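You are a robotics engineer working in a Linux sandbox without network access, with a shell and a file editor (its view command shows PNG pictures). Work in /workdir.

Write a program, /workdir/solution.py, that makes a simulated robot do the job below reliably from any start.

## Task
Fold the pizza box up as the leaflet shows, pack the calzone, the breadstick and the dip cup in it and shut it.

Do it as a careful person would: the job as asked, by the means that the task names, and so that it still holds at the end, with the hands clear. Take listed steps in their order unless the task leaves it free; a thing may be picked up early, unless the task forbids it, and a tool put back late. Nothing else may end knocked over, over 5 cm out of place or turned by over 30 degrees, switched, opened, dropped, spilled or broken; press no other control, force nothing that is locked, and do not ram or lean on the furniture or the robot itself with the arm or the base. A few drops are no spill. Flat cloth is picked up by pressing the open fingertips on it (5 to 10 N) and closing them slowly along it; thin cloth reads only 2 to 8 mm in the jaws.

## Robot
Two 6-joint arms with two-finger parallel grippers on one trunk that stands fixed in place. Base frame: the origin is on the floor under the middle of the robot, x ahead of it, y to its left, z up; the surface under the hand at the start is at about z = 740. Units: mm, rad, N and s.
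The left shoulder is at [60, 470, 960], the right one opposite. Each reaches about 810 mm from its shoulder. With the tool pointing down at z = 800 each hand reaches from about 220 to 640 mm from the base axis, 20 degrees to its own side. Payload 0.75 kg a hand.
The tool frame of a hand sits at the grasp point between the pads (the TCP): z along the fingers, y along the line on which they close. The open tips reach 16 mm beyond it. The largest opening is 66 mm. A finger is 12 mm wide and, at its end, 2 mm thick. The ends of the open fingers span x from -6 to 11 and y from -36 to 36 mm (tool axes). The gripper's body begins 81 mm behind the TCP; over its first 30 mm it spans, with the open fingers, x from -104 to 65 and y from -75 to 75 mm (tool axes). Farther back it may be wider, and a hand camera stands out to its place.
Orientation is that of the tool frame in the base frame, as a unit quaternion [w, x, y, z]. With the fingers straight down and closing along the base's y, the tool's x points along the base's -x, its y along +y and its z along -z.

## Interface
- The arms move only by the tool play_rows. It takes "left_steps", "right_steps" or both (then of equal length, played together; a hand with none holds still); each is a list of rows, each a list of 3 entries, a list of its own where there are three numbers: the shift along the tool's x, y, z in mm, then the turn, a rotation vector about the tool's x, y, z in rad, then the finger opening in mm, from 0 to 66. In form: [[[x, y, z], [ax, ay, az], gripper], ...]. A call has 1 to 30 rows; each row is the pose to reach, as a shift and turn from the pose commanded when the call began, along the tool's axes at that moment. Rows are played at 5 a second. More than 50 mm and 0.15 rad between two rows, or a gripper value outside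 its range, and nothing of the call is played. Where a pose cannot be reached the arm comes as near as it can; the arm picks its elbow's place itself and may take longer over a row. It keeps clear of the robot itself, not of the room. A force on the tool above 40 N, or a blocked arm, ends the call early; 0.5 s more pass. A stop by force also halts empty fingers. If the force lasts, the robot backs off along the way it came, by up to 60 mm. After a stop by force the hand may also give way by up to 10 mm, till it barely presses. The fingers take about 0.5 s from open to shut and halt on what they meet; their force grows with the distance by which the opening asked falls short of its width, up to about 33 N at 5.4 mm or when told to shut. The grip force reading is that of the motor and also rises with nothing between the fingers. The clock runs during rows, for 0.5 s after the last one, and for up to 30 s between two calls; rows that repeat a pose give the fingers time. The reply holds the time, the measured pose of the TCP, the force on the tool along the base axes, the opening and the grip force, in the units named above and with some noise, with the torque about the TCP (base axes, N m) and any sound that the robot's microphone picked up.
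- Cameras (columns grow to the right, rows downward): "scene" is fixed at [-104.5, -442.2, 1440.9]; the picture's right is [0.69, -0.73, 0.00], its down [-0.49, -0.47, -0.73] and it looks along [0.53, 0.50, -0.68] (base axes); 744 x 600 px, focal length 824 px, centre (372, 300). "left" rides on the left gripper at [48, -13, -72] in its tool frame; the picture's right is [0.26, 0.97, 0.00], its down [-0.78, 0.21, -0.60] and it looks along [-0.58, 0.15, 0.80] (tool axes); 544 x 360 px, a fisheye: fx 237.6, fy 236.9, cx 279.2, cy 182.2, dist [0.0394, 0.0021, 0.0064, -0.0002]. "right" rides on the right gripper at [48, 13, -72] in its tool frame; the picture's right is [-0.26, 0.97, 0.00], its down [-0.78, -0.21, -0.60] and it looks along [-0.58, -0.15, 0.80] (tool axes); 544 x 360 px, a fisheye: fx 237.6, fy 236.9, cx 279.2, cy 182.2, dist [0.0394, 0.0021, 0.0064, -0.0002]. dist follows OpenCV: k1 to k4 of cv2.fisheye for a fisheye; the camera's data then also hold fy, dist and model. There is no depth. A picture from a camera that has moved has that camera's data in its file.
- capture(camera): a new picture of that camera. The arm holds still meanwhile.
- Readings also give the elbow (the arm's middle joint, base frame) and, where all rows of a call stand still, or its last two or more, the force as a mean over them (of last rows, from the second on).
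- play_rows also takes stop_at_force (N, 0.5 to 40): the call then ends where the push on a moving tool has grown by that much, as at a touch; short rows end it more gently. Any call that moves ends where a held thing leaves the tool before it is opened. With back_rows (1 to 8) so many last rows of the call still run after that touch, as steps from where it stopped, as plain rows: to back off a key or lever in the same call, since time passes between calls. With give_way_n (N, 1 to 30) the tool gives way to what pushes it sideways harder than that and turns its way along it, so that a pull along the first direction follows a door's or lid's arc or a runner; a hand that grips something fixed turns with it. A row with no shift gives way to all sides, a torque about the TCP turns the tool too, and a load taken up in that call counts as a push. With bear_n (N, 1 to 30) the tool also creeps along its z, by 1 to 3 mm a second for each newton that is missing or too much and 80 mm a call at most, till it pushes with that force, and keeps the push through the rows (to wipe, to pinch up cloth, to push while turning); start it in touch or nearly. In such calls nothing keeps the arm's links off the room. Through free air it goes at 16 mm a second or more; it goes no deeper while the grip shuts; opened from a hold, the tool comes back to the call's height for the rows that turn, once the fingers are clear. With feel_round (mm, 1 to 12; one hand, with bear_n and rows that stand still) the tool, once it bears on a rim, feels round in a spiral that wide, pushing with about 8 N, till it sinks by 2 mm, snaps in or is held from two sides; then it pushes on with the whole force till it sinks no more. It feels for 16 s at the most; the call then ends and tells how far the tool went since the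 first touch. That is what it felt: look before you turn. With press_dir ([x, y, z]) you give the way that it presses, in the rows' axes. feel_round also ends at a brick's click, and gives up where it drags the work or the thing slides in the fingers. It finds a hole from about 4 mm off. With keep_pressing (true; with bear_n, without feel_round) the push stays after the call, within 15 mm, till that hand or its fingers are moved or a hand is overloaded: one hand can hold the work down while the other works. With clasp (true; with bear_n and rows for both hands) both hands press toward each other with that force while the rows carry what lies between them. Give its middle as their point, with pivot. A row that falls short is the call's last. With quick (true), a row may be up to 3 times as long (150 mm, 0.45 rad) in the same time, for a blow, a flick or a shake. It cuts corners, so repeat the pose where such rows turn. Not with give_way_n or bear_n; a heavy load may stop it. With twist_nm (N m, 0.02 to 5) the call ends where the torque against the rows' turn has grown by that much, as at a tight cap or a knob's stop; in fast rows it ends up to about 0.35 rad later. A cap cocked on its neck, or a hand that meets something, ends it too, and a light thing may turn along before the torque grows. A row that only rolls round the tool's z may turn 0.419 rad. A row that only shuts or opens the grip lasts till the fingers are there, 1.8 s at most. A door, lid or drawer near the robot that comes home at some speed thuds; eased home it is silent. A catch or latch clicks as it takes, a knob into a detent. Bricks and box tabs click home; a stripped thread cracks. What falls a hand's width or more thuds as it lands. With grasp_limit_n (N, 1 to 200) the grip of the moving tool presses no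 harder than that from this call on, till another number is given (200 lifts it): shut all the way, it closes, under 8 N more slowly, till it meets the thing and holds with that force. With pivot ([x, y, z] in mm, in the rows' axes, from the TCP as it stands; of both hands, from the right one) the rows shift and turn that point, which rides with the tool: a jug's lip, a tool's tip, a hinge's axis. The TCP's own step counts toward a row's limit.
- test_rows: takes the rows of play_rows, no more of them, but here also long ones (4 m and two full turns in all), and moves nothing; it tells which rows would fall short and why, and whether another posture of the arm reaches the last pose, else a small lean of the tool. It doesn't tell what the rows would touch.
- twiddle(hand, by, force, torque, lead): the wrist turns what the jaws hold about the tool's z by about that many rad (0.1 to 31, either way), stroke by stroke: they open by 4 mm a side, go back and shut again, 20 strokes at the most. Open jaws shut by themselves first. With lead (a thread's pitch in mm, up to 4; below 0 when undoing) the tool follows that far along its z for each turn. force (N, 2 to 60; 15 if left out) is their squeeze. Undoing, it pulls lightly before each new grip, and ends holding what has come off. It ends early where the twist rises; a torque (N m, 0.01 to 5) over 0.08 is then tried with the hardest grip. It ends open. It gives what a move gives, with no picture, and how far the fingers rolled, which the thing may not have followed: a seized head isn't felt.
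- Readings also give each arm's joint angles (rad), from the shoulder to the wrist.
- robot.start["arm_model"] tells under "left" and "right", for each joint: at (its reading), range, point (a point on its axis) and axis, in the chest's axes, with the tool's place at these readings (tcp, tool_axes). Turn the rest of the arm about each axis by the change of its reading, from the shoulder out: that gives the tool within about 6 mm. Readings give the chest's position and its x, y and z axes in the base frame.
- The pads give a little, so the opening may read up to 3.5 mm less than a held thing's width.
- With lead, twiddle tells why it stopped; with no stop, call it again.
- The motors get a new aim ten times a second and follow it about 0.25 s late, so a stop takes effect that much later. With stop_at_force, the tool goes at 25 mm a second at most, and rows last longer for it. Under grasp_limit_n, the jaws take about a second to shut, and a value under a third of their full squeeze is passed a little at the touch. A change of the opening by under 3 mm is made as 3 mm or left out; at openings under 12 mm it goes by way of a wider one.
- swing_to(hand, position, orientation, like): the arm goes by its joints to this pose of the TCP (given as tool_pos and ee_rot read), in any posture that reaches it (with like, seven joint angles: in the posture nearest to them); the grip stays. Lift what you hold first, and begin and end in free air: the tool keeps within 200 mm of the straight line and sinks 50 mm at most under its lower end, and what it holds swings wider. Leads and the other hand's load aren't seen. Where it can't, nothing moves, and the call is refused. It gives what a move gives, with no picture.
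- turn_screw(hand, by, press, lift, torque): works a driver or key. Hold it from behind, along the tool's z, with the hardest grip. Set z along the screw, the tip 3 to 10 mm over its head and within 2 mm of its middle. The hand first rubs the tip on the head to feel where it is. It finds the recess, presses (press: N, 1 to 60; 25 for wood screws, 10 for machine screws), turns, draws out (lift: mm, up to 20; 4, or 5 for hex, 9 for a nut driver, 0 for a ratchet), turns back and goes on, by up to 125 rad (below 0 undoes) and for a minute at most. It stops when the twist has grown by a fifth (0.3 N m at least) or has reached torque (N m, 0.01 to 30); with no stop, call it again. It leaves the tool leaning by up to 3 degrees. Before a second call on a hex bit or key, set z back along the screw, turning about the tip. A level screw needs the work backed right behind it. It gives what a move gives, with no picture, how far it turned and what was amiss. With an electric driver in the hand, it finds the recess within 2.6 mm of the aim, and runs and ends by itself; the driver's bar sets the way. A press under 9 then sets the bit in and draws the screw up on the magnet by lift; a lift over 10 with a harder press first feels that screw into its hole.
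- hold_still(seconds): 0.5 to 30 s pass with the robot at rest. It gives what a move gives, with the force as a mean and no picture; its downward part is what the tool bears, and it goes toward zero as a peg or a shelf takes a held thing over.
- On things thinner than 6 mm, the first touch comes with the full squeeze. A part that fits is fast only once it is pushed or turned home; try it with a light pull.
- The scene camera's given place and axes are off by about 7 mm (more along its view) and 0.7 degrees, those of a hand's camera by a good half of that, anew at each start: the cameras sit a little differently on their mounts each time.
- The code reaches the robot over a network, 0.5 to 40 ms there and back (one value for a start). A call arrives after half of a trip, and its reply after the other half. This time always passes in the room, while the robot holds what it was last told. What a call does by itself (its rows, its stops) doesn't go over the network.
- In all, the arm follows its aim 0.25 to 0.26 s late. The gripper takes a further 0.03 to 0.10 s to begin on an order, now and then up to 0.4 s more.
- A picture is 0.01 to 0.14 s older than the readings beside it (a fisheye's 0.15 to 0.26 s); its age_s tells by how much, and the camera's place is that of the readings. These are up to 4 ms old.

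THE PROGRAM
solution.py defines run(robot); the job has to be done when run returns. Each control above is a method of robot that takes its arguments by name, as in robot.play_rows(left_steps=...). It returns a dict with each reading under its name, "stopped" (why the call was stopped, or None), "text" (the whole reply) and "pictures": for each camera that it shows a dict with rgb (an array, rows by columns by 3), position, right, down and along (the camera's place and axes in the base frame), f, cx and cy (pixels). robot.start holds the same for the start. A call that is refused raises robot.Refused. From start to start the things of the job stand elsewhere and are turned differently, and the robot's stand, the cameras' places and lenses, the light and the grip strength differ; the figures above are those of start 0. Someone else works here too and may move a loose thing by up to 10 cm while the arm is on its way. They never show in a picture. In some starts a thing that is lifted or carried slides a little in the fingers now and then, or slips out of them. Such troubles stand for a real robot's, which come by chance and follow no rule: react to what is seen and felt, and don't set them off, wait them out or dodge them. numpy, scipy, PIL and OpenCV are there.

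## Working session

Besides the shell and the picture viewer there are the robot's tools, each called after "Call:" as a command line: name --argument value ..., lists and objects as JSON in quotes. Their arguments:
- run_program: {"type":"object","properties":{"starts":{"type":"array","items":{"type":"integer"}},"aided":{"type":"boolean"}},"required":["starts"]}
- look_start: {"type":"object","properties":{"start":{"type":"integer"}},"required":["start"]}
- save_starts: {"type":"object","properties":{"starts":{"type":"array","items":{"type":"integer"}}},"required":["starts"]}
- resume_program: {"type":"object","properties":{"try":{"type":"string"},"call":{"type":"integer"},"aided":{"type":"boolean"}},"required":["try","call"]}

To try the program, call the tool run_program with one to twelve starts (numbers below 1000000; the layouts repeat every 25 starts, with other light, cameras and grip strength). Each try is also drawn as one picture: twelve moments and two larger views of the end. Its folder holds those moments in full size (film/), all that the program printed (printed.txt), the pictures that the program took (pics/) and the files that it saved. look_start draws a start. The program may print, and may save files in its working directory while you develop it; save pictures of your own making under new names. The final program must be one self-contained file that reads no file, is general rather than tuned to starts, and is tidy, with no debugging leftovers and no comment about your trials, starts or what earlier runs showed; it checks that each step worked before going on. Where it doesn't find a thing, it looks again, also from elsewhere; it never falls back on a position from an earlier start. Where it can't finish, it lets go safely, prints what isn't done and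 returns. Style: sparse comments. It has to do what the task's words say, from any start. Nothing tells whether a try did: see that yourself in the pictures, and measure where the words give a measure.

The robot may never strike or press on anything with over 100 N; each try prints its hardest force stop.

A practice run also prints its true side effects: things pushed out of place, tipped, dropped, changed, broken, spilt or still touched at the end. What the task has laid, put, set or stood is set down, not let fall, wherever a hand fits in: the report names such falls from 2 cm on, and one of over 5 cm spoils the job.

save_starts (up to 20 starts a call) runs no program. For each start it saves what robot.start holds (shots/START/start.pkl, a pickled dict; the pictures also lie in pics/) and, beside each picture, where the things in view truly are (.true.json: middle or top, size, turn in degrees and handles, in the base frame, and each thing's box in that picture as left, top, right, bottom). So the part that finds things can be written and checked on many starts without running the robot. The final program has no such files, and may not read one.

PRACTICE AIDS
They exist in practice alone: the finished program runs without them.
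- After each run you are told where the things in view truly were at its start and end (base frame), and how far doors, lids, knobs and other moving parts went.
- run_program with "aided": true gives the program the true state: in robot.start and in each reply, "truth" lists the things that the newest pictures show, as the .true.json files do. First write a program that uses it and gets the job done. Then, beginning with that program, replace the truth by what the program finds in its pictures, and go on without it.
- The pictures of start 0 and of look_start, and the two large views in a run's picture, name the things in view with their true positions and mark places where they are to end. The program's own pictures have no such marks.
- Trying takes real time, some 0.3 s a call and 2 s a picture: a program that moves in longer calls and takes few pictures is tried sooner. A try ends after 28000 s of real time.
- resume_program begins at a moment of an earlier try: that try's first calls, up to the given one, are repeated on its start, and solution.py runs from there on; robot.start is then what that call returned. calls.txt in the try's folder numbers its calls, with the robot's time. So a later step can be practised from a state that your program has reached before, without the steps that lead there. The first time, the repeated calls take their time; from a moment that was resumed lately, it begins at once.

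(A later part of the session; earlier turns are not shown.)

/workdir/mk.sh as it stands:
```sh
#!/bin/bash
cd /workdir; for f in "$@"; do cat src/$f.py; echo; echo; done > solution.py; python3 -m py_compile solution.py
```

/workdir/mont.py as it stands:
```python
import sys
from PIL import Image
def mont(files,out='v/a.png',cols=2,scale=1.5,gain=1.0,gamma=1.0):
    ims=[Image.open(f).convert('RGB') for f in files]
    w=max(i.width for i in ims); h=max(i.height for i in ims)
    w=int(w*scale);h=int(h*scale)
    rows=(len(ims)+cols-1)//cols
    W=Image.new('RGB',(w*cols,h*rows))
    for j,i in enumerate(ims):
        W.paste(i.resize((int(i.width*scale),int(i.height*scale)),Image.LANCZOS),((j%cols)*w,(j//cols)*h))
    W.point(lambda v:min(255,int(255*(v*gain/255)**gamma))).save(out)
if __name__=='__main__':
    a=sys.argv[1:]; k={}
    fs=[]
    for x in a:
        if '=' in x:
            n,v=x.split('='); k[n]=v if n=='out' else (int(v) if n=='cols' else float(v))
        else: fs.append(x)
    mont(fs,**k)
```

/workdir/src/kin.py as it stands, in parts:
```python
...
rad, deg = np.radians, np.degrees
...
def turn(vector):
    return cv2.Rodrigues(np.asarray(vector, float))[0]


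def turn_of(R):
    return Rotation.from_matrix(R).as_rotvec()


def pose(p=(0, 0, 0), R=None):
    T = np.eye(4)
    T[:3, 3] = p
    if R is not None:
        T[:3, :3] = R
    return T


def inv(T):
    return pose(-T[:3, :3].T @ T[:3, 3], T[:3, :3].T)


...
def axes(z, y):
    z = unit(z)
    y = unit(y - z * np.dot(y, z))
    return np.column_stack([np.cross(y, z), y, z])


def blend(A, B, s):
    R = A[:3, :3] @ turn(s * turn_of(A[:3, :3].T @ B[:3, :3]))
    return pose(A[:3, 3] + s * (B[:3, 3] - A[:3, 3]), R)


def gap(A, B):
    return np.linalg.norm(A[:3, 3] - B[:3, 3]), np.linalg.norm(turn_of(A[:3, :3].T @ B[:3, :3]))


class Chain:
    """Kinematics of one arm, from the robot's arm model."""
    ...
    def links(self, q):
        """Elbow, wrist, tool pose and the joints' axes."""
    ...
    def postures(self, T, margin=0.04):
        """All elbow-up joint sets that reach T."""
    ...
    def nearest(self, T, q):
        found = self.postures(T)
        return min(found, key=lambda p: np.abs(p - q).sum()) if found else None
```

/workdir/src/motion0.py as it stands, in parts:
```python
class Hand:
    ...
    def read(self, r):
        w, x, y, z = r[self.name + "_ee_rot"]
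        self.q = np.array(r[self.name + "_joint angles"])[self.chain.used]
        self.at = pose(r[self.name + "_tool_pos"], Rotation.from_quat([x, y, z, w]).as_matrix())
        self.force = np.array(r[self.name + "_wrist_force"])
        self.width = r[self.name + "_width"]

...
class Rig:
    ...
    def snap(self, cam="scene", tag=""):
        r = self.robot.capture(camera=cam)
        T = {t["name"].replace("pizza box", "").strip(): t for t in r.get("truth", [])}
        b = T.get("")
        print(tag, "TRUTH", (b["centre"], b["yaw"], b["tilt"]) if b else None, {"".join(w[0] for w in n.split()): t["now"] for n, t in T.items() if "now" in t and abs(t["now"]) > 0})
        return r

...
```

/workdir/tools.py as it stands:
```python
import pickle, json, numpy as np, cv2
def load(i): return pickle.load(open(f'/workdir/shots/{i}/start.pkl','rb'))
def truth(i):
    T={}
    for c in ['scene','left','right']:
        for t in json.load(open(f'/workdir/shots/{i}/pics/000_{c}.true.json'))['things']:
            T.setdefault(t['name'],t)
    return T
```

```bash
cd /workdir && cat > t1.py <<'EOF'
exec(open('src/kin.py').read())
import pickle,glob
from tools import *
np.set_printoptions(suppress=True,precision=2,linewidth=200)
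d=load(0)
C={h:Chain(d['arm_model'][h],np.array([0,0,960])) for h in ['left','right']}
for f in sorted(glob.glob('runs/006*/log.pkl')):
    log=pickle.load(open(f,'rb'))
    for e in log: e['qi']=min(C[e['h']].postures(e['at'],-0.1),key=lambda p:np.abs(p-e['q']).sum())
    for h in ['left','right']:
        E=[e for e in log if e['h']==h]
        err=np.array([e['qi']-e['qc'] for e in E]); d=np.array([e['qc']-e['prev'] for e in E])
        print(f,h,'noise',1000*np.std([e['qi']-e['q'] for e in E],0))
        s=''
        for j in range(6):
            big=np.abs(d[:,j])>0.03
            p=err[big&(d[:,j]>0),j]*1000; n=err[big&(d[:,j]<0),j]*1000
            s+='  j%d %.1f(%.1f) %.1f(%.1f)'%(j,p.mean(),p.std(),n.mean(),n.std())
        print(s)
for e in log[:24]: print((1000*(e['qc']-e['prev'])).round(),(1000*(e['qi']-e['qc'])).round(1),e['qc'][1:3])
EOF
python3 t1.py
```

```text
runs/006_start0/log.pkl left noise [0.8  0.79 1.06 1.73 1.32 1.88]
  j0 -2.4(1.5) 2.0(2.4)  j1 3.7(1.7) 29.7(4.1)  j2 -2.4(2.5) 16.1(3.0)  j3 -5.4(5.2) 4.5(3.7)  j4 -6.4(3.0) 3.7(2.9)  j5 -2.4(5.8) 4.2(5.6)
runs/006_start0/log.pkl right noise [0.82 0.85 1.38 2.09 1.39 2.4 ]
  j0 -0.4(1.2) 2.0(1.7)  j1 5.6(2.8) 32.5(2.3)  j2 0.3(2.5) 13.8(5.8)  j3 -4.2(4.1) 3.4(4.5)  j4 -4.0(2.6) 4.6(3.4)  j5 -2.0(3.7) 4.9(3.9)
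runs/006_start17/log.pkl left noise [0.64 0.73 1.13 1.15 1.36 1.24]
  j0 -1.6(2.0) 1.7(1.4)  j1 4.0(1.8) 29.7(3.5)  j2 3.8(3.2) 14.7(4.5)  j3 -4.4(3.6) 3.6(2.5)  j4 -4.8(3.5) 1.0(3.8)  j5 -3.9(2.8) 5.2(4.6)
runs/006_start17/log.pkl right noise [0.7  0.8  1.45 1.73 1.47 1.91]
  j0 -1.9(2.0) 1.3(1.4)  j1 6.3(3.2) 38.0(4.6)  j2 -1.0(3.2) 13.4(5.9)  j3 -5.2(5.1) 5.0(3.2)  j4 -4.2(5.7) 4.8(2.6)  j5 -1.6(4.7) 2.7(3.8)
runs/006_start18/log.pkl left noise [0.73 0.82 1.11 1.68 1.17 1.6 ]
  j0 -2.3(2.2) 1.0(1.7)  j1 5.7(1.9) 28.9(3.2)  j2 -3.0(3.2) 15.8(2.2)  j3 -5.1(2.8) 3.4(4.4)  j4 -5.6(3.2) 4.4(3.2)  j5 -4.2(5.4) 4.5(3.0)
runs/006_start18/log.pkl right noise [0.71 0.79 1.1  2.05 1.57 1.95]
  j0 -1.9(1.7) 1.3(1.2)  j1 6.3(2.2) 34.4(1.2)  j2 -0.2(2.0) 17.3(4.3)  j3 -5.5(3.6) 5.0(4.7)  j4 -4.0(3.6) 4.9(3.0)  j5 -6.3(4.5) 2.3(3.8)
[-541.  342.  244.  119. -165. -672.] [-1.6  3.2  0.3 -4.7  1.5  4. ] [0.63 1.45]
[-21. -21.  44. -19.  31.  17.] [ 4.  23.9 -3.5 -0.9 -5.1  1. ] [0.61 1.5 ]
[-10.  20.  23. -63. -30. -37.] [-0.6  4.5 -0.9  5.3  1.3  0.7] [0.63 1.52]
[ -9.  56. -18.  36. -55.  43.] [ 3.7  4.3 14.7 -4.5 -0.4 -2.2] [0.69 1.5 ]
[ 191.  -38. -178.  262. -225. -861.] [-0.2 33.5 16.9 -9.6  1.6  7.5] [0.65 1.32]
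[-15.  -8. -10.  22.  31.  11.] [ 2.9 34.3 17.1 -5.8 -8.  -2.8] [0.64 1.31]
[ 80. -14.  20.  33.  27.  27.] [ 1.2 34.6  1.  -8.1 -6.5  3.1] [0.62 1.33]
[-27.   6.  18.  50.  -0.  24.] [ 0.1 25.6  0.7 -4.3 -4.4 -7.3] [0.63 1.35]
[  -2.   25.   16. -349.   60. 1584.] [-0.2  8.1 -0.9  4.5 -2.1 -8.8] [0.66 1.37]
[ 21.  -7. -18.  -9.   7. -27.] [-1.1 15.9 15.  -1.3 -1.4  3.8] [0.65 1.35]
[ -3.   6.  11. -12. -11.   2.] [ 1.2  7.9  6.3  0.4  0.7 -3.9] [0.66 1.36]
[ 23.  11.  22.   9.  -9. -87.] [-1.6  4.3  2.3 -2.4 -2.4  3.7] [0.67 1.38]
[  14.   16. -104. -182.   17. -673.] [-2.   6.4 17.4 -1.2 -3.7  2.7] [0.68 1.28]
[  4.  -1. -19.  21.  10. -21.] [-2.5  7.7 13.7 -1.4 -1.1  5.9] [0.68 1.26]
[ 60. -60.  20. -86.  59. 111.] [ -2.7  31.3   4.6   4.2 -11.4  -1.1] [0.62 1.28]
[ -5.  11.   9. -12.  18.  13.] [ 1.6 19.   0.3  1.6 -2.9 -5.5] [0.63 1.29]
[-115. -382.  602.  286. -350.  292.] [ 3.5 26.9 -2.8 -6.   3.4 -1.7] [0.25 1.89]
[ -5.  -4.  21.  -3. -19. -10.] [ 1.2 26.3 -3.9 -1.   5.2  4. ] [0.25 1.91]
[-36.   1.  30. -38.   9.  12.] [ 1.1 21.1  2.5  3.6 -5.8 -3.5] [0.25 1.94]
[ 4. -1. -0. 18. 24.  4.] [ -1.9  22.4   4.3   1.8 -10.6  -2.5] [0.25 1.94]
[  18.  465. -610.  206.  239. -472.] [-1.9  6.1 16.2 -4.6 -3.5  7.4] [0.71 1.33]
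[-26.  40.  12.  -3.  47.  92.] [ 2.   4.3  5.8 -1.9 -6.7  2.8] [0.75 1.34]
[ 34.  20.  -4. 122.  -1. -51.] [-0.6  7.5  6.8 -7.2  1.2  6.8] [0.77 1.34]
[ 2. -6.  4.  5. -7.  7.] [-2.4 13.8  3.1 -3.1  3.3 -2.3] [0.77 1.34]
```

```bash
cd /workdir && ls runs/006_start17/pics | grep png | tr '\n' ' ' && python3 mont.py $(ls runs/006_start17/pics/*left.png | sed -n '2,3p') $(ls runs/006_start18/pics/*right.png | sed -n '2,3p') scale=1.7
```

```text
000_left.png 000_right.png 000_scene.png 006_left.png 013_left.png 020_left.png 027_left.png 034_left.png 041_left.png 048_left.png 055_left.png 062_left.png 069_left.png 076_left.png 083_left.png 090_left.png 097_left.png 107_right.png 114_right.png 121_right.png 128_right.png 136_right.png 143_right.png 150_right.png 157_right.png 163_right.png 170_right.png 176_right.png 183_right.png 190_right.png 196_right.png 
```

View /workdir/v/a.png

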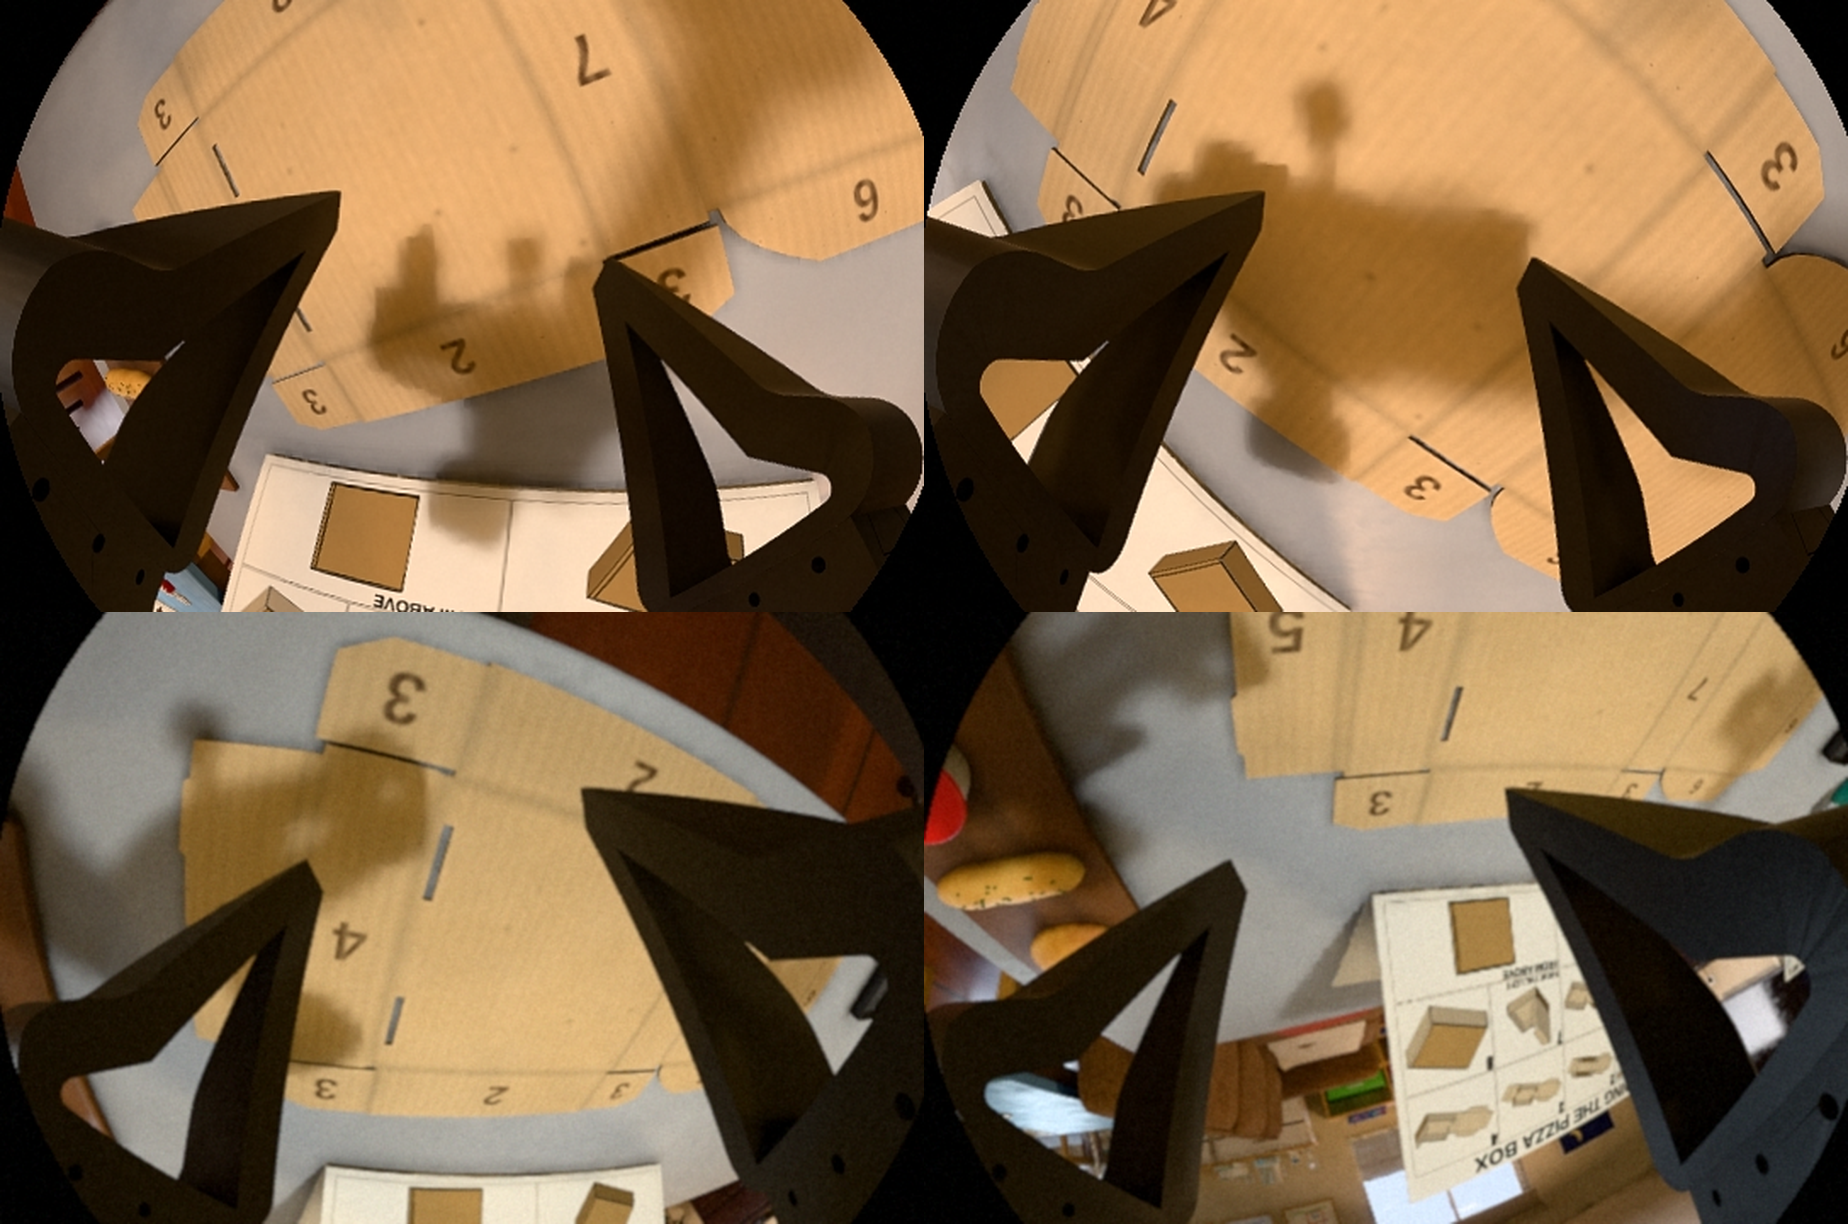

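```bash
cd /workdir && cat > t1.py <<'EOF'
exec(open('src/kin.py').read())
import pickle,glob
from tools import *
np.set_printoptions(suppress=True,precision=2,linewidth=200)
d=load(0)
C={h:Chain(d['arm_model'][h],np.array([0,0,960])) for h in ['left','right']}
rows=[]
for f in sorted(glob.glob('runs/006*/log.pkl')):
    log=pickle.load(open(f,'rb'))
    for e in log:
        c=C[e['h']]; el,wr,T,ax=c.links(e['qc'])
        com=wr+T[:3,2]*90
        g=lambda j,o,p: ax[j]@np.cross(p-o,-Z)/1000
        rows.append(dict(k=(f,e['h']),err=1000*(e['q']-e['qc']),d=e['qc']-e['prev'],
          g1=[g(1,c.shoulder,el),g(1,c.shoulder,wr),g(1,c.shoulder,com)],g2=[g(2,el,wr),g(2,el,com)],g3=[g(3,wr,com)],g4=[g(4,wr,com)]))
for j,key in [(1,'g1'),(2,'g2'),(3,'g3'),(4,'g4')]:
  for sg in (1,-1):
    E=[r for r in rows if sg*r['d'][j]>0.04]
    A=np.array([[1,r[key][-1]] for r in E]); b=np.array([r['err'][j] for r in E])
    x=np.linalg.lstsq(A,b,rcond=None)[0]
    print(j,sg,len(E),x,(A@x-b).std(),b.std(),A[:,1].mean(),A[:,1].std())
for k in sorted(set(r['k'] for r in rows)):
    E=[r for r in rows if r['k']==k and r['d'][1]<-0.04]
    print(k,[(round(r['g1'][-1],2),round(r['err'][1])) for r in E])
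EOF
python3 t1.py | sed 's/np.float64//g'
```

```text
1 1 45 [-5.   20.68] 2.1756132039613143 2.4212302623294333 0.501712262647565 0.051387759571201216
1 -1 37 [ 3.34 64.94] 2.1473869003627617 4.816172932639715 0.44204358183025344 0.06638639867259498
2 1 48 [-6.45 23.44] 3.1289765028098286 3.209072492437684 0.26211729936863853 0.030399926873171976
2 -1 52 [12.23 10.35] 4.574128526109705 4.585925531200942 0.27727913814376515 0.03175120879870144
3 1 65 [ -3.08 113.34] 3.5805570196486878 4.275366410839413 -0.01607613071708905 0.020613410409644227
3 -1 62 [  4.3  104.71] 3.6403678656519465 4.500420092396651 0.0034242945538761655 0.025270770755484177
4 1 59 [-3.72 50.94] 3.4284147942247327 3.6891805353335743 -0.007842365964405715 0.026745676692055055
4 -1 65 [ 4.35 28.57] 3.178715534747381 3.2637417349639475 0.005430197787130265 0.025904629990645207
('runs/006_start0/log.pkl', 'left') [((0.35), 28), ((0.31), 24), ((0.47), 33), ((0.32), 28), ((0.36), 26), ((0.44), 33)]
('runs/006_start0/log.pkl', 'right') [((0.5), 36), ((0.5), 34), ((0.41), 29), ((0.43), 34), ((0.45), 31)]
('runs/006_start17/log.pkl', 'left') [((0.48), 34), ((0.4), 31), ((0.4), 28), ((0.44), 28), ((0.38), 26), ((0.38), 25), ((0.39), 32)]
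('runs/006_start17/log.pkl', 'right') [((0.47), 33), ((0.48), 33), ((0.58), 43), ((0.6), 41), ((0.53), 40), ((0.52), 44), ((0.42), 32)]
('runs/006_start18/log.pkl', 'left') [((0.49), 32), ((0.38), 28), ((0.39), 30), ((0.41), 29), ((0.34), 23)]
('runs/006_start18/log.pkl', 'right') [((0.46), 32), ((0.48), 35), ((0.5), 35), ((0.47), 33), ((0.48), 35), ((0.48), 34), ((0.46), 35)]
```

```bash
cd /workdir && cat > src/motion1.py <<'EOF'
class Stuck(Exception):
    pass


class Hand:
    def __init__(self, robot, name):
        self.robot, self.name = robot, name
        self.chain = Chain(robot.start["arm_model"][name], np.array([0, 0, 960.]))
        self.read(robot.start)
        self.grip = 66
        self.side = np.zeros(6)
        self.sync()

    def sync(self):
        self.cmd = self.at.copy()
        self.goal = self.at.copy()
        self.aim = self.q.copy()

    def read(self, r):
        w, x, y, z = r[self.name + "_ee_rot"]
        self.q = np.array(r[self.name + "_joint angles"])[self.chain.used]
        self.at = pose(r[self.name + "_tool_pos"], Rotation.from_quat([x, y, z, w]).as_matrix())
        self.force = np.array(r[self.name + "_wrist_force"])
        self.width = r[self.name + "_width"]

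    def loads(self, q):
        elbow, wrist, T, axis = self.chain.links(q)
        pivot = np.array([self.chain.shoulder] * 2 + [elbow] + [wrist] * 3)
        return np.sum(axis * np.cross(wrist + 90 * T[:3, 2] - pivot, -Z), 1) / 1000

    def lead(self, T):
        q = self.chain.nearest(T, self.aim)
        if q is None or np.abs(q - self.aim).max() > 0.8:
            raise Stuck(f"{self.name} arm cannot reach {T[:3, 3].round()} {self.aim} {q}")
        self.side = np.clip(self.side + (q - self.aim) / 0.001, -1, 1)
        self.aim, self.goal = q, T
        load = self.loads(q)
        sag = load * [0, 0.041, 0.027, 0.11, 0.04, 0]
        rub = np.array([0.0016, 0.004 + 0.021 * abs(load[1]), 0.007, 0.0036, 0.0037, 0.0035])
        return self.chain.tool(q - sag + rub * self.side)

    def line(self, goals, step=25, angle=0.1, start=None):
        A = self.goal if start is None else start
        out = []
        for B in goals if isinstance(goals, list) else [goals]:
            d, a = gap(A, B)
            n = int(max(d / step, a / angle)) + 1
            out += [blend(A, B, (i + 1) / n) for i in range(n)]
            A = B
        return out

    def swing(self, T):
        q0, q1 = self.aim, self.chain.nearest(T, self.aim)
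        if q1 is None:
            raise Stuck(f"{self.name} arm cannot reach {T[:3, 3].round()}")
        n = int(np.abs((q1 - q0) / [0.05, 0.05, 0.05, 0.08, 0.08, 0.1]).max()) + 1
        while True:
            path = [self.chain.tool(q0 + (q1 - q0) * i / n) for i in range(n + 1)]
            if all(gap(a, b)[0] < 33 and gap(a, b)[1] < 0.115 for a, b in zip(path, path[1:])):
                return path[1:]
            n += 1


class Rig:
    def __init__(self, robot):
        self.robot = robot
        self.L, self.R = Hand(robot, "left"), Hand(robot, "right")
        self.last = robot.start

    def play(self, plans, **k):
        n = max(len(p) for p in plans.values())
        for i in range(0, n, 30):
            rows = {}
            for h, p in plans.items():
                part = [p[min(j, len(p) - 1)] for j in range(i, min(n, i + 30))]
                part = [t if isinstance(t, tuple) else (t, h.grip) for t in part]
                part = [(h.lead(T), w) for T, w in part]
                rel = [inv(h.cmd) @ T for T, w in part]
                rows[h.name + "_steps"] = [[D[:3, 3].tolist(), turn_of(D[:3, :3]).tolist(), float(w)] for D, (T, w) in zip(rel, part)]
                h.cmd, h.grip = part[-1]
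            r = self.robot.play_rows(**rows, **k)
            self.take(r)
            if r["stopped"]:
                print("STOPPED", r["stopped"])
                for h in plans: h.sync()
                break
        return r

    def take(self, r):
        self.last = r
        self.L.read(r); self.R.read(r)
        for l in r["text"].split("\n"):
            if not l.startswith(("t:", "left", "right", "chest", "truth")): print("   TEXT", l[:250])

    def go(self, h, T, w=None, step=25, angle=0.1, **k):
        if w is not None: h.grip = w
        return self.play({h: h.line(T, step, angle)}, **k)

    def swing(self, h, T, w=None):
        if w is not None: h.grip = w
        return self.play({h: h.swing(T)})

    def show(self, h, tag=""):
        print(tag, h.name[0], "goal", h.goal[:3, 3].round(0), "err", (h.at[:3, 3] - h.goal[:3, 3]).round(1), "rot", deg(turn_of(h.at[:3, :3] @ h.goal[:3, :3].T)).round(1), "F", h.force.round(), "w", h.width)

    def snap(self, cam="scene", tag=""):
        r = self.robot.capture(camera=cam)
        T = {t["name"].replace("pizza box", "").strip(): t for t in r.get("truth", [])}
        b = T.get("")
        print(tag, "TRUTH", (b["centre"], b["yaw"], b["tilt"]) if b else None, {"".join(w[0] for w in n.split()): t["now"] for n, t in T.items() if "now" in t and abs(t["now"]) > 0})
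        return r

def box_truth(r):
    b = [t for t in r["truth"] if t["name"] == "pizza box"][0]
    return pose([b["centre"][0], b["centre"][1], 740], turn(Z * rad(b["yaw"])))

def tool(p, z, y, side=0, w=66):
    R = axes(z, np.array(y, float))
    return pose(np.array(p, float) - R @ (2.5, side * w / 2, 16), R)
np.set_printoptions(suppress=True, precision=2, linewidth=200)
EOF
cat > src/e3.py <<'EOF'
def run(robot):
    g = Rig(robot); L, R = g.L, g.R
    B = box_truth(robot.start)
    g.swing(L, B @ tool([-60, 110, 120], -Z, X), 66)
    zr = [0.3, 0.9, -1]
    g.swing(R, B @ tool([0, -60, 60], zr, [-1, 0, 0]), 0); g.show(R)
    g.go(R, B @ tool([0, -60, 10], zr, [-1, 0, 0]), 0); g.show(R)
    g.go(R, B @ tool([0, -60, -5], zr, [-1, 0, 0]), 0, step=4); g.show(R)
    t = rad(20)
    zl = [np.sin(t), 0, -np.cos(t)]
    P = lambda x, z: B @ tool([x, 60, z], zl, X, -1)
    g.go(L, P(-150, 15), 66); g.show(L)
    g.snap("left")
    for x, z in [(-150, 3), (-150, -2), (-144, -2), (-140, -2), (-137, -2), (-134, -2), (-131, -2), (-131, 2), (-131, 6), (-130, 10), (-128, 15)]:
        g.go(L, P(x, z), step=3); g.show(L, (x, z)); g.snap("left")
    g.snap()
    for a in (45, 70, 90, 105, 120):
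        g.go(L, P(-86.5 - 42 * np.cos(rad(a)), 1.5 + 42 * np.sin(rad(a))), step=5); g.show(L, a); g.snap()
    g.go(L, P(-130, 45), step=8); g.snap(); g.snap('left')
    robot.hold_still(seconds=10); g.snap()
EOF
./mk.sh kin motion1 e3; cat > last.sh <<'EOF'
#!/bin/bash
cd /workdir; d=$(ls -d runs/* | tail -1); echo $d; cut -c1-${1:-220} $d/printed.txt
EOF
chmod +x last.sh
```

```text
(no output)
```

Call:
run_program --starts '[0]' --aided true

```text
start 0: the program ran to its end; ended at 44 s after 44 calls; force stops 0; side effects: wp box is still touched; picture: runs/007_start0/film.png
truly, at the start (base frame, mm): pizza box middle [416.0, 110.0, 741.0], turned 11.0 degrees; calzone middle [398.0, -261.0, 761.0], turned -55.0 degrees; pizza box inside top [416.0, 111.0, 743.0], turned 11.0 degrees; breadstick middle [474.0, -222.0, 760.0], turned -68.0 degrees; dip cup middle [545.0, -185.0, 762.0], turned -52.0 degrees; pizza box left side middle [306.0, 88.0, 741.0], turned to 0.0 degrees (shut 90.0, open 0.0); pizza box left front ear middle [329.0, -27.0, 741.0], turned to -0.0 degrees (shut 90.0, open 0.0); pizza box front wall middle [439.0, -5.0, 741.0], turned to -0.0 degrees (shut 90.0, open 0.0); pizza box wall top middle [445.0, -34.0, 741.0], turned to -0.0 degrees (shut 90.0, open 0.0); serving board middle [474.0, -222.0, 745.0], turned -62.0 degrees; pizza box left back ear middle [284.0, 202.0, 741.0], turned to 0.0 degrees (shut 90.0, open 0.0); pizza box inner wall middle [450.0, -62.0, 741.0], turned to 0.0 degrees (shut 90.0, open 0.0); pizza box back wall middle [394.0, 225.0, 741.0], turned to -0.0 degrees (shut 90.0, open 0.0); pizza box right side middle [526.0, 132.0, 741.0], turned to 0.0 degrees (shut 90.0, open 0.0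); pizza box right front ear middle [549.0, 16.0, 741.0], turned to -0.0 degrees (shut 90.0, open 0.0); pizza box right back ear middle [503.0, 246.0, 741.0], turned to 0.0 degrees (shut 90.0, open 0.0)
truly, at the end (base frame, mm): pizza box middle [418.0, 113.0, 741.0], turned 12.0 degrees; calzone middle [398.0, -261.0, 761.0], turned -55.0 degrees; pizza box inside top [418.0, 114.0, 743.0], turned 12.0 degrees; breadstick middle [474.0, -222.0, 760.0], turned -68.0 degrees; pizza box front wall middle [442.0, -2.0, 742.0], turned to 0.0 degrees (shut 90.0, open 0.0); pizza box wall top middle [448.0, -31.0, 742.0], turned to -0.0 degrees (shut 90.0, open 0.0); pizza box left back ear middle [285.0, 205.0, 742.0], turned to 0.0 degrees (shut 90.0, open 0.0); pizza box left side middle [308.0, 90.0, 742.0], turned to 0.0 degrees (shut 90.0, open 0.0); pizza box inner wall middle [453.0, -58.0, 742.0], turned to -0.0 degrees (shut 90.0, open 0.0); pizza box left front ear middle [332.0, -25.0, 742.0], turned to 0.0 degrees (shut 90.0, open 0.0); pizza box right front ear middle [552.0, 20.0, 742.0], turned to 0.0 degrees (shut 90.0, open 0.0); pizza box right side middle [528.0, 135.0, 742.0], turned to 0.0 degrees (shut 90.0, open 0.0); pizza box back wall middle [395.0, 228.0, 741.0], turned to -0.0 degrees (shut 90.0, open 0.0); pizza box left lid wing middle [272.0, 320.0, 742.0], turned to 0.0 degrees (shut 90.0, open 0.0); pizza box lid middle [372.0, 337.0, 741.0], turned to -0.0 degrees (shut 90.0, open 0.0); pizza box right back ear middle [505.0, 249.0, 742.0], turned to 0.0 degrees (shut 90.0, open 0.0)
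truly, parts that move: pizza box left side turns from 90 (shut) to 0 (open) degrees: 0 at the start, 0 to 0 on the way, 0 at the end; pizza box left front ear turns from 90 (shut) to 0 (open) degrees: -0 at the start, -0 to -0 on the way, 0 at the end; pizza box front wall turns from 90 (shut) to 0 (open) degrees: -0 at the start, -0 to -0 on the way, 0 at the end; pizza box wall top turns from 90 (shut) to 0 (open) degrees: -0 at the start, -0 to -0 on the way, -0 at the end; pizza box left back ear turns from 90 (shut) to 0 (open) degrees: 0 at the start, 0 to 0 on the way, 0 at the end; pizza box inner wall turns from 90 (shut) to 0 (open) degrees: 0 at the start, 0 to 0 on the way, -0 at the end; pizza box back wall turns from 90 (shut) to 0 (open) degrees: -0 at the start, -0 to -0 on the way, -0 at the end; pizza box right side turns from 90 (shut) to 0 (open) degrees: 0 at the start, 0 to 0 on the way, 0 at the end
1.4 -0.6 -0.1] F [-2.  5.  3.] w 65.9
 TRUTH ([417.0, 111.0, 741.0], 11.0, 0) {}
(-150, 3) l goal [283. 143. 769.] err [ 3.3 -4.4  7.6] rot [-1.  -0.6 -0.1] F [-1.  4.  3.] w 65.9
 TRUTH ([417.0, 112.0, 741.0], 11.0, 0) {}
(-150, -2) l goal [283. 143. 764.] err [ 3.4 -4.4  8.3] rot [-0.9 -0.7 -0. ] F [-2.  6.  4.] w 65.9
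 TRUTH ([418.0, 112.0, 741.0], 11.0, 0) {}
(-144, -2) l goal [289. 144. 764.] err [ 2.5 -4.8  8. ] rot [-1.  -0.7 -0.1] F [-3.  6.  3.] w 65.9
 TRUTH ([418.0, 112.0, 741.0], 11.0, 0) {}
(-140, -2) l goal [293. 145. 764.] err [ 1.8 -4.7  7.4] rot [-1.  -0.7 -0.1] F [-3.  5.  4.] w 65.9
 TRUTH ([418.0, 112.0, 741.0], 11.0, 0) {}
(-137, -2) l goal [296. 145. 764.] err [ 2.3 -4.7  7.2] rot [-1.  -0.7 -0.1] F [-2.  5.  4.] w 65.9
 TRUTH ([418.0, 112.0, 741.0], 11.0, 0) {}
(-134, -2) l goal [299. 146. 764.] err [ 2.5 -4.1  7.6] rot [-1.1 -0.5 -0.1] F [-2.  5.  3.] w 65.9
 TRUTH ([418.0, 112.0, 741.0], 11.0, 0) {}
(-131, -2) l goal [302. 146. 764.] err [ 1.9 -5.   7.1] rot [-1.1 -0.5 -0.2] F [-3.  6.  3.] w 65.9
 TRUTH ([418.0, 112.0, 741.0], 12.0, 0) {}
(-131, 2) l goal [302. 146. 768.] err [ 2.2 -4.6  7.1] rot [-1.1 -0.6  0.1] F [ 1. -1. -6.] w 65.9
 TRUTH ([418.0, 112.0, 741.0], 12.0, 0) {}
(-131, 6) l goal [302. 146. 772.] err [ 2.4 -4.4  6.8] rot [-1.  -0.6  0.1] F [ 0. -1. -7.] w 65.9
 TRUTH ([418.0, 112.0, 741.0], 12.0, 0) {}
(-130, 10) l goal [302. 147. 776.] err [ 1.8 -4.9  6.8] rot [-0.9 -0.6  0.1] F [-0.  0. -7.] w 65.9
 TRUTH ([418.0, 112.0, 741.0], 12.0, 0) {}
(-128, 15) l goal [304. 147. 781.] err [ 2.1 -4.2  7.2] rot [-0.9 -0.5  0.3] F [-1.  1. -7.] w 65.9
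 TRUTH ([418.0, 112.0, 741.0], 12.0, 0) {}
 TRUTH ([418.0, 112.0, 741.0], 12.0, 0) {}
45 l goal [316. 149. 798.] err [ 1.4 -3.7  7.4] rot [-1.3 -0.7 -0.1] F [ 0.  0. -6.] w 65.9
 TRUTH ([418.0, 112.0, 741.0], 12.0, 0) {}
70 l goal [331. 152. 807.] err [ 2.3 -4.1  7.9] rot [-1.2 -0.6  0.1] F [-1.  0. -6.] w 65.9
 TRUTH ([418.0, 112.0, 741.0], 12.0, 0) {}
90 l goal [345. 155. 810.] err [ 2.5 -3.4  7.9] rot [-1.2 -0.7 -0.1] F [-4.  6.  1.] w 65.9
 TRUTH ([418.0, 112.0, 741.0], 12.0, 0) {}
105 l goal [356. 157. 808.] err [ 1.7 -4.7  8. ] rot [-1.  -0.7 -0.1] F [-4.  6.  1.] w 65.9
 TRUTH ([418.0, 112.0, 741.0], 12.0, 0) {}
120 l goal [366. 159. 804.] err [ 2.5 -4.4  8.7] rot [-1.  -0.6 -0.1] F [-4.  6.  3.] w 65.9
 TRUTH ([418.0, 112.0, 741.0], 12.0, 0) {}
 TRUTH ([418.0, 112.0, 741.0], 12.0, 0) {}
 TRUTH ([418.0, 112.0, 741.0], 12.0, 0) {}
 TRUTH ([418.0, 113.0, 741.0], 12.0, 0) {}
```

```bash
cd /workdir && ./last.sh | head -20
```

```text
runs/007_start0
 r goal [426.  42. 813.] err [3.7 2.5 9.9] rot [ 0.3 -1.1 -0. ] F [-6. -7.  4.] w 0.0
 r goal [426.  42. 763.] err [ 4.5  3.3 10.8] rot [ 0.4 -1.1 -0. ] F [-7. -7.  5.] w 0.0
 r goal [426.  42. 748.] err [ 5.6  4.7 14.6] rot [ 1.  -1.2 -0.1] F [-6. -7.  9.] w 0.0
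 l goal [283. 143. 781.] err [ 2.5 -5.2  8.6] rot [-1.4 -0.6 -0.1] F [-2.  5.  3.] w 65.9
 TRUTH ([417.0, 111.0, 741.0], 11.0, 0) {}
(-150, 3) l goal [283. 143. 769.] err [ 3.3 -4.4  7.6] rot [-1.  -0.6 -0.1] F [-1.  4.  3.] w 65.9
 TRUTH ([417.0, 112.0, 741.0], 11.0, 0) {}
(-150, -2) l goal [283. 143. 764.] err [ 3.4 -4.4  8.3] rot [-0.9 -0.7 -0. ] F [-2.  6.  4.] w 65.9
 TRUTH ([418.0, 112.0, 741.0], 11.0, 0) {}
(-144, -2) l goal [289. 144. 764.] err [ 2.5 -4.8  8. ] rot [-1.  -0.7 -0.1] F [-3.  6.  3.] w 65.9
 TRUTH ([418.0, 112.0, 741.0], 11.0, 0) {}
(-140, -2) l goal [293. 145. 764.] err [ 1.8 -4.7  7.4] rot [-1.  -0.7 -0.1] F [-3.  5.  4.] w 65.9
 TRUTH ([418.0, 112.0, 741.0], 11.0, 0) {}
(-137, -2) l goal [296. 145. 764.] err [ 2.3 -4.7  7.2] rot [-1.  -0.7 -0.1] F [-2.  5.  4.] w 65.9
 TRUTH ([418.0, 112.0, 741.0], 11.0, 0) {}
(-134, -2) l goal [299. 146. 764.] err [ 2.5 -4.1  7.6] rot [-1.1 -0.5 -0.1] F [-2.  5.  3.] w 65.9
 TRUTH ([418.0, 112.0, 741.0], 11.0, 0) {}
(-131, -2) l goal [302. 146. 764.] err [ 1.9 -5.   7.1] rot [-1.1 -0.5 -0.2] F [-3.  6.  3.] w 65.9
 TRUTH ([418.0, 112.0, 741.0], 12.0, 0) {}
```

```bash
cd /workdir && python3 - <<'EOF'
s=open('src/motion1.py').read()
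s=s.replace("""        self.last = robot.start

""","""        self.last = robot.start
        for h in (self.L, self.R):
            self.anchor(h)

    def anchor(self, h, T=None):
        T = h.at.copy() if T is None else T
        x, y, z, w = Rotation.from_matrix(T[:3, :3]).as_quat()
        self.take(self.robot.swing_to(hand=h.name, position=T[:3, 3].tolist(), orientation=[w, x, y, z]))
        h.sync()
        h.cmd = T

""")
open('src/motion1.py','w').write(s)
EOF
./mk.sh kin motion1 e3
```

```text
(no output)
```

Call:
run_program --starts '[0]' --aided true

```text
start 0: the program ran to its end; ended at 45 s after 46 calls; force stops 0; side effects: wp box is still touched; picture: runs/008_start0/film.png
truly, at the start (base frame, mm): pizza box middle [416.0, 110.0, 741.0], turned 11.0 degrees; calzone middle [398.0, -261.0, 761.0], turned -55.0 degrees; pizza box inside top [416.0, 111.0, 743.0], turned 11.0 degrees; breadstick middle [474.0, -222.0, 760.0], turned -68.0 degrees; dip cup middle [545.0, -185.0, 762.0], turned -52.0 degrees; pizza box left side middle [306.0, 88.0, 741.0], turned to 0.0 degrees (shut 90.0, open 0.0); pizza box left front ear middle [329.0, -27.0, 741.0], turned to -0.0 degrees (shut 90.0, open 0.0); pizza box front wall middle [439.0, -5.0, 741.0], turned to -0.0 degrees (shut 90.0, open 0.0); pizza box wall top middle [445.0, -34.0, 741.0], turned to -0.0 degrees (shut 90.0, open 0.0); serving board middle [474.0, -222.0, 745.0], turned -62.0 degrees; pizza box left back ear middle [284.0, 202.0, 741.0], turned to 0.0 degrees (shut 90.0, open 0.0); pizza box inner wall middle [450.0, -62.0, 741.0], turned to 0.0 degrees (shut 90.0, open 0.0); pizza box back wall middle [394.0, 225.0, 741.0], turned to -0.0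 degrees (shut 90.0, open 0.0); pizza box right side middle [526.0, 132.0, 741.0], turned to 0.0 degrees (shut 90.0, open 0.0); pizza box right front ear middle [549.0, 16.0, 741.0], turned to -0.0 degrees (shut 90.0, open 0.0); pizza box right back ear middle [503.0, 246.0, 741.0], turned to 0.0 degrees (shut 90.0, open 0.0)
truly, at the end (base frame, mm): pizza box middle [423.0, 116.0, 741.0], turned 10.0 degrees; calzone middle [398.0, -261.0, 761.0], turned -55.0 degrees; pizza box inside top [423.0, 118.0, 743.0], turned 10.0 degrees; breadstick middle [474.0, -222.0, 760.0], turned -68.0 degrees; pizza box front wall middle [443.0, 1.0, 742.0], turned to 0.0 degrees (shut 90.0, open 0.0); pizza box wall top middle [448.0, -28.0, 742.0], turned to -0.0 degrees (shut 90.0, open 0.0); pizza box left back ear middle [293.0, 212.0, 742.0], turned to 0.0 degrees (shut 90.0, open 0.0); pizza box left side middle [313.0, 97.0, 742.0], turned to 0.0 degrees (shut 90.0, open 0.0); pizza box inner wall middle [453.0, -56.0, 742.0], turned to -0.0 degrees (shut 90.0, open 0.0); pizza box left front ear middle [333.0, -19.0, 742.0], turned to 0.0 degrees (shut 90.0, open 0.0); pizza box right front ear middle [554.0, 20.0, 742.0], turned to 0.0 degrees (shut 90.0, open 0.0); pizza box right side middle [534.0, 135.0, 742.0], turned to 0.0 degrees (shut 90.0, open 0.0); pizza box back wall middle [403.0, 232.0, 741.0], turned to 0.0 degrees (shut 90.0, open 0.0); pizza box left lid wing middle [282.0, 328.0, 742.0], turned to 0.0 degrees (shut 90.0, open 0.0); pizza box lid middle [383.0, 342.0, 741.0], turned to -0.0 degrees (shut 90.0, open 0.0); pizza box right back ear middle [513.0, 250.0, 742.0], turned to 0.0 degrees (shut 90.0, open 0.0)
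truly, parts that move: pizza box left side turns from 90 (shut) to 0 (open) degrees: 0 at the start, 0 to 0 on the way, 0 at the end; pizza box left front ear turns from 90 (shut) to 0 (open) degrees: -0 at the start, -0 to -0 on the way, 0 at the end; pizza box front wall turns from 90 (shut) to 0 (open) degrees: -0 at the start, -0 to -0 on the way, 0 at the end; pizza box wall top turns from 90 (shut) to 0 (open) degrees: -0 at the start, -0 to -0 on the way, -0 at the end; pizza box left back ear turns from 90 (shut) to 0 (open) degrees: 0 at the start, 0 to 0 on the way, 0 at the end; pizza box inner wall turns from 90 (shut) to 0 (open) degrees: 0 at the start, 0 to 0 on the way, -0 at the end; pizza box back wall turns from 90 (shut) to 0 (open) degrees: -0 at the start, -0 to -0 on the way, 0 at the end; pizza box right side turns from 90 (shut) to 0 (open) degrees: 0 at the start, 0 to 0 on the way, 0 at the end
.4 -0.2] F [-4.  6.  3.] w 65.9
 TRUTH ([419.0, 115.0, 741.0], 12.0, 0) {}
(-150, 3) l goal [283. 143. 769.] err [ 1.6 -2.3  1.6] rot [-0.5 -0.4  0. ] F [0. 0. 4.] w 65.9
 TRUTH ([420.0, 115.0, 741.0], 12.0, 0) {}
(-150, -2) l goal [283. 143. 764.] err [ 1.2 -1.9  2.6] rot [-0.3 -0.4 -0.1] F [-3.  5.  8.] w 65.9
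 TRUTH ([420.0, 115.0, 741.0], 12.0, 0) {}
(-144, -2) l goal [289. 144. 764.] err [-3.9 -3.7  2.4] rot [-0.1 -0.  -1.4] F [-5.  6.  9.] w 65.9
 TRUTH ([420.0, 115.0, 741.0], 12.0, 0) {}
(-140, -2) l goal [293. 145. 764.] err [-7.7 -4.8  2.4] rot [ 0.1  0.2 -1.8] F [-8.  7. 11.] w 65.9
 TRUTH ([420.0, 115.0, 741.0], 12.0, 0) {}
(-137, -2) l goal [296. 145. 764.] err [-10.4  -5.6   2.3] rot [ 0.1  0.2 -2.3] F [-10.   8.  13.] w 65.9
 TRUTH ([420.0, 115.0, 741.0], 12.0, 0) {}
(-134, -2) l goal [299. 146. 764.] err [-13.3  -6.2   2.2] rot [ 0.3  0.4 -3. ] F [-14.  11.  15.] w 65.9
 TRUTH ([420.0, 115.0, 741.0], 12.0, 0) {}
(-131, -2) l goal [302. 146. 764.] err [-16.   -7.    2.2] rot [ 0.5  0.5 -3.3] F [-15.  12.  17.] w 65.9
 TRUTH ([420.0, 115.0, 741.0], 12.0, 0) {}
(-131, 2) l goal [302. 146. 768.] err [-3.2 -0.5 -0.4] rot [ 0.1  0.1 -0.2] F [-1.  0. -6.] w 65.9
 TRUTH ([423.0, 116.0, 741.0], 10.0, 0) {}
(-131, 6) l goal [302. 146. 772.] err [-1.   1.2 -1.6] rot [0.4 0.2 0.1] F [-0.  1. -6.] w 65.9
 TRUTH ([423.0, 116.0, 741.0], 10.0, 0) {}
(-130, 10) l goal [302. 147. 776.] err [-0.8 -0.  -0.4] rot [0.3 0.2 0. ] F [-1.  0. -7.] w 65.9
 TRUTH ([423.0, 116.0, 741.0], 10.0, 0) {}
(-128, 15) l goal [304. 147. 781.] err [-0.9  0.1 -0.4] rot [0.3 0.1 0.1] F [-0. -1. -7.] w 65.9
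 TRUTH ([423.0, 116.0, 741.0], 10.0, 0) {}
 TRUTH ([423.0, 116.0, 741.0], 10.0, 0) {}
45 l goal [316. 149. 798.] err [-0.7  0.4 -0.1] rot [ 0.1  0.1 -0. ] F [ 1. -3. -5.] w 65.9
 TRUTH ([423.0, 116.0, 741.0], 10.0, 0) {}
70 l goal [331. 152. 807.] err [-0.3  0.4 -0.8] rot [-0.   0.1 -0. ] F [ 0.  0. -6.] w 65.9
 TRUTH ([423.0, 116.0, 741.0], 10.0, 0) {}
90 l goal [345. 155. 810.] err [-0.7  0.2 -0.1] rot [ 0.  -0.  -0.3] F [-4.  6.  2.] w 65.9
 TRUTH ([423.0, 116.0, 741.0], 10.0, 0) {}
105 l goal [356. 157. 808.] err [-0.4 -0.4 -0.2] rot [ 0.1 -0.1 -0.2] F [-5.  6.  2.] w 65.9
 TRUTH ([423.0, 116.0, 741.0], 10.0, 0) {}
120 l goal [366. 159. 804.] err [-0.3  0.1 -0.4] rot [ 0.2  0.1 -0.1] F [-5.  6.  2.] w 65.9
 TRUTH ([423.0, 116.0, 741.0], 10.0, 0) {}
 TRUTH ([423.0, 116.0, 741.0], 10.0, 0) {}
 TRUTH ([423.0, 116.0, 741.0], 10.0, 0) {}
 TRUTH ([423.0, 116.0, 741.0], 10.0, 0) {}
```

```bash
cd /workdir && ./last.sh | head -24
```

```text
runs/008_start0
 r goal [426.  42. 813.] err [ 0.3 -0.2  0. ] rot [ 0.1 -0.   0.4] F [-7. -7.  4.] w 0.0
 r goal [426.  42. 763.] err [ 0.1 -0.4  0.9] rot [ 0.1 -0.1  0.2] F [-6. -7.  5.] w 0.0
 r goal [426.  42. 748.] err [ 3.9  4.9 14.2] rot [ 1.4 -0.7 -0.1] F [-7. -9. 15.] w 0.0
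 l goal [283. 143. 781.] err [-0.8 -0.2  0.4] rot [ 0.   0.4 -0.2] F [-4.  6.  3.] w 65.9
 TRUTH ([419.0, 115.0, 741.0], 12.0, 0) {}
(-150, 3) l goal [283. 143. 769.] err [ 1.6 -2.3  1.6] rot [-0.5 -0.4  0. ] F [0. 0. 4.] w 65.9
 TRUTH ([420.0, 115.0, 741.0], 12.0, 0) {}
(-150, -2) l goal [283. 143. 764.] err [ 1.2 -1.9  2.6] rot [-0.3 -0.4 -0.1] F [-3.  5.  8.] w 65.9
 TRUTH ([420.0, 115.0, 741.0], 12.0, 0) {}
(-144, -2) l goal [289. 144. 764.] err [-3.9 -3.7  2.4] rot [-0.1 -0.  -1.4] F [-5.  6.  9.] w 65.9
 TRUTH ([420.0, 115.0, 741.0], 12.0, 0) {}
(-140, -2) l goal [293. 145. 764.] err [-7.7 -4.8  2.4] rot [ 0.1  0.2 -1.8] F [-8.  7. 11.] w 65.9
 TRUTH ([420.0, 115.0, 741.0], 12.0, 0) {}
(-137, -2) l goal [296. 145. 764.] err [-10.4  -5.6   2.3] rot [ 0.1  0.2 -2.3] F [-10.   8.  13.] w 65.9
 TRUTH ([420.0, 115.0, 741.0], 12.0, 0) {}
(-134, -2) l goal [299. 146. 764.] err [-13.3  -6.2   2.2] rot [ 0.3  0.4 -3. ] F [-14.  11.  15.] w 65.9
 TRUTH ([420.0, 115.0, 741.0], 12.0, 0) {}
(-131, -2) l goal [302. 146. 764.] err [-16.   -7.    2.2] rot [ 0.5  0.5 -3.3] F [-15.  12.  17.] w 65.9
 TRUTH ([420.0, 115.0, 741.0], 12.0, 0) {}
(-131, 2) l goal [302. 146. 768.] err [-3.2 -0.5 -0.4] rot [ 0.1  0.1 -0.2] F [-1.  0. -6.] w 65.9
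 TRUTH ([423.0, 116.0, 741.0], 10.0, 0) {}
(-131, 6) l goal [302. 146. 772.] err [-1.   1.2 -1.6] rot [0.4 0.2 0.1] F [-0.  1. -6.] w 65.9
 TRUTH ([423.0, 116.0, 741.0], 10.0, 0) {}
```

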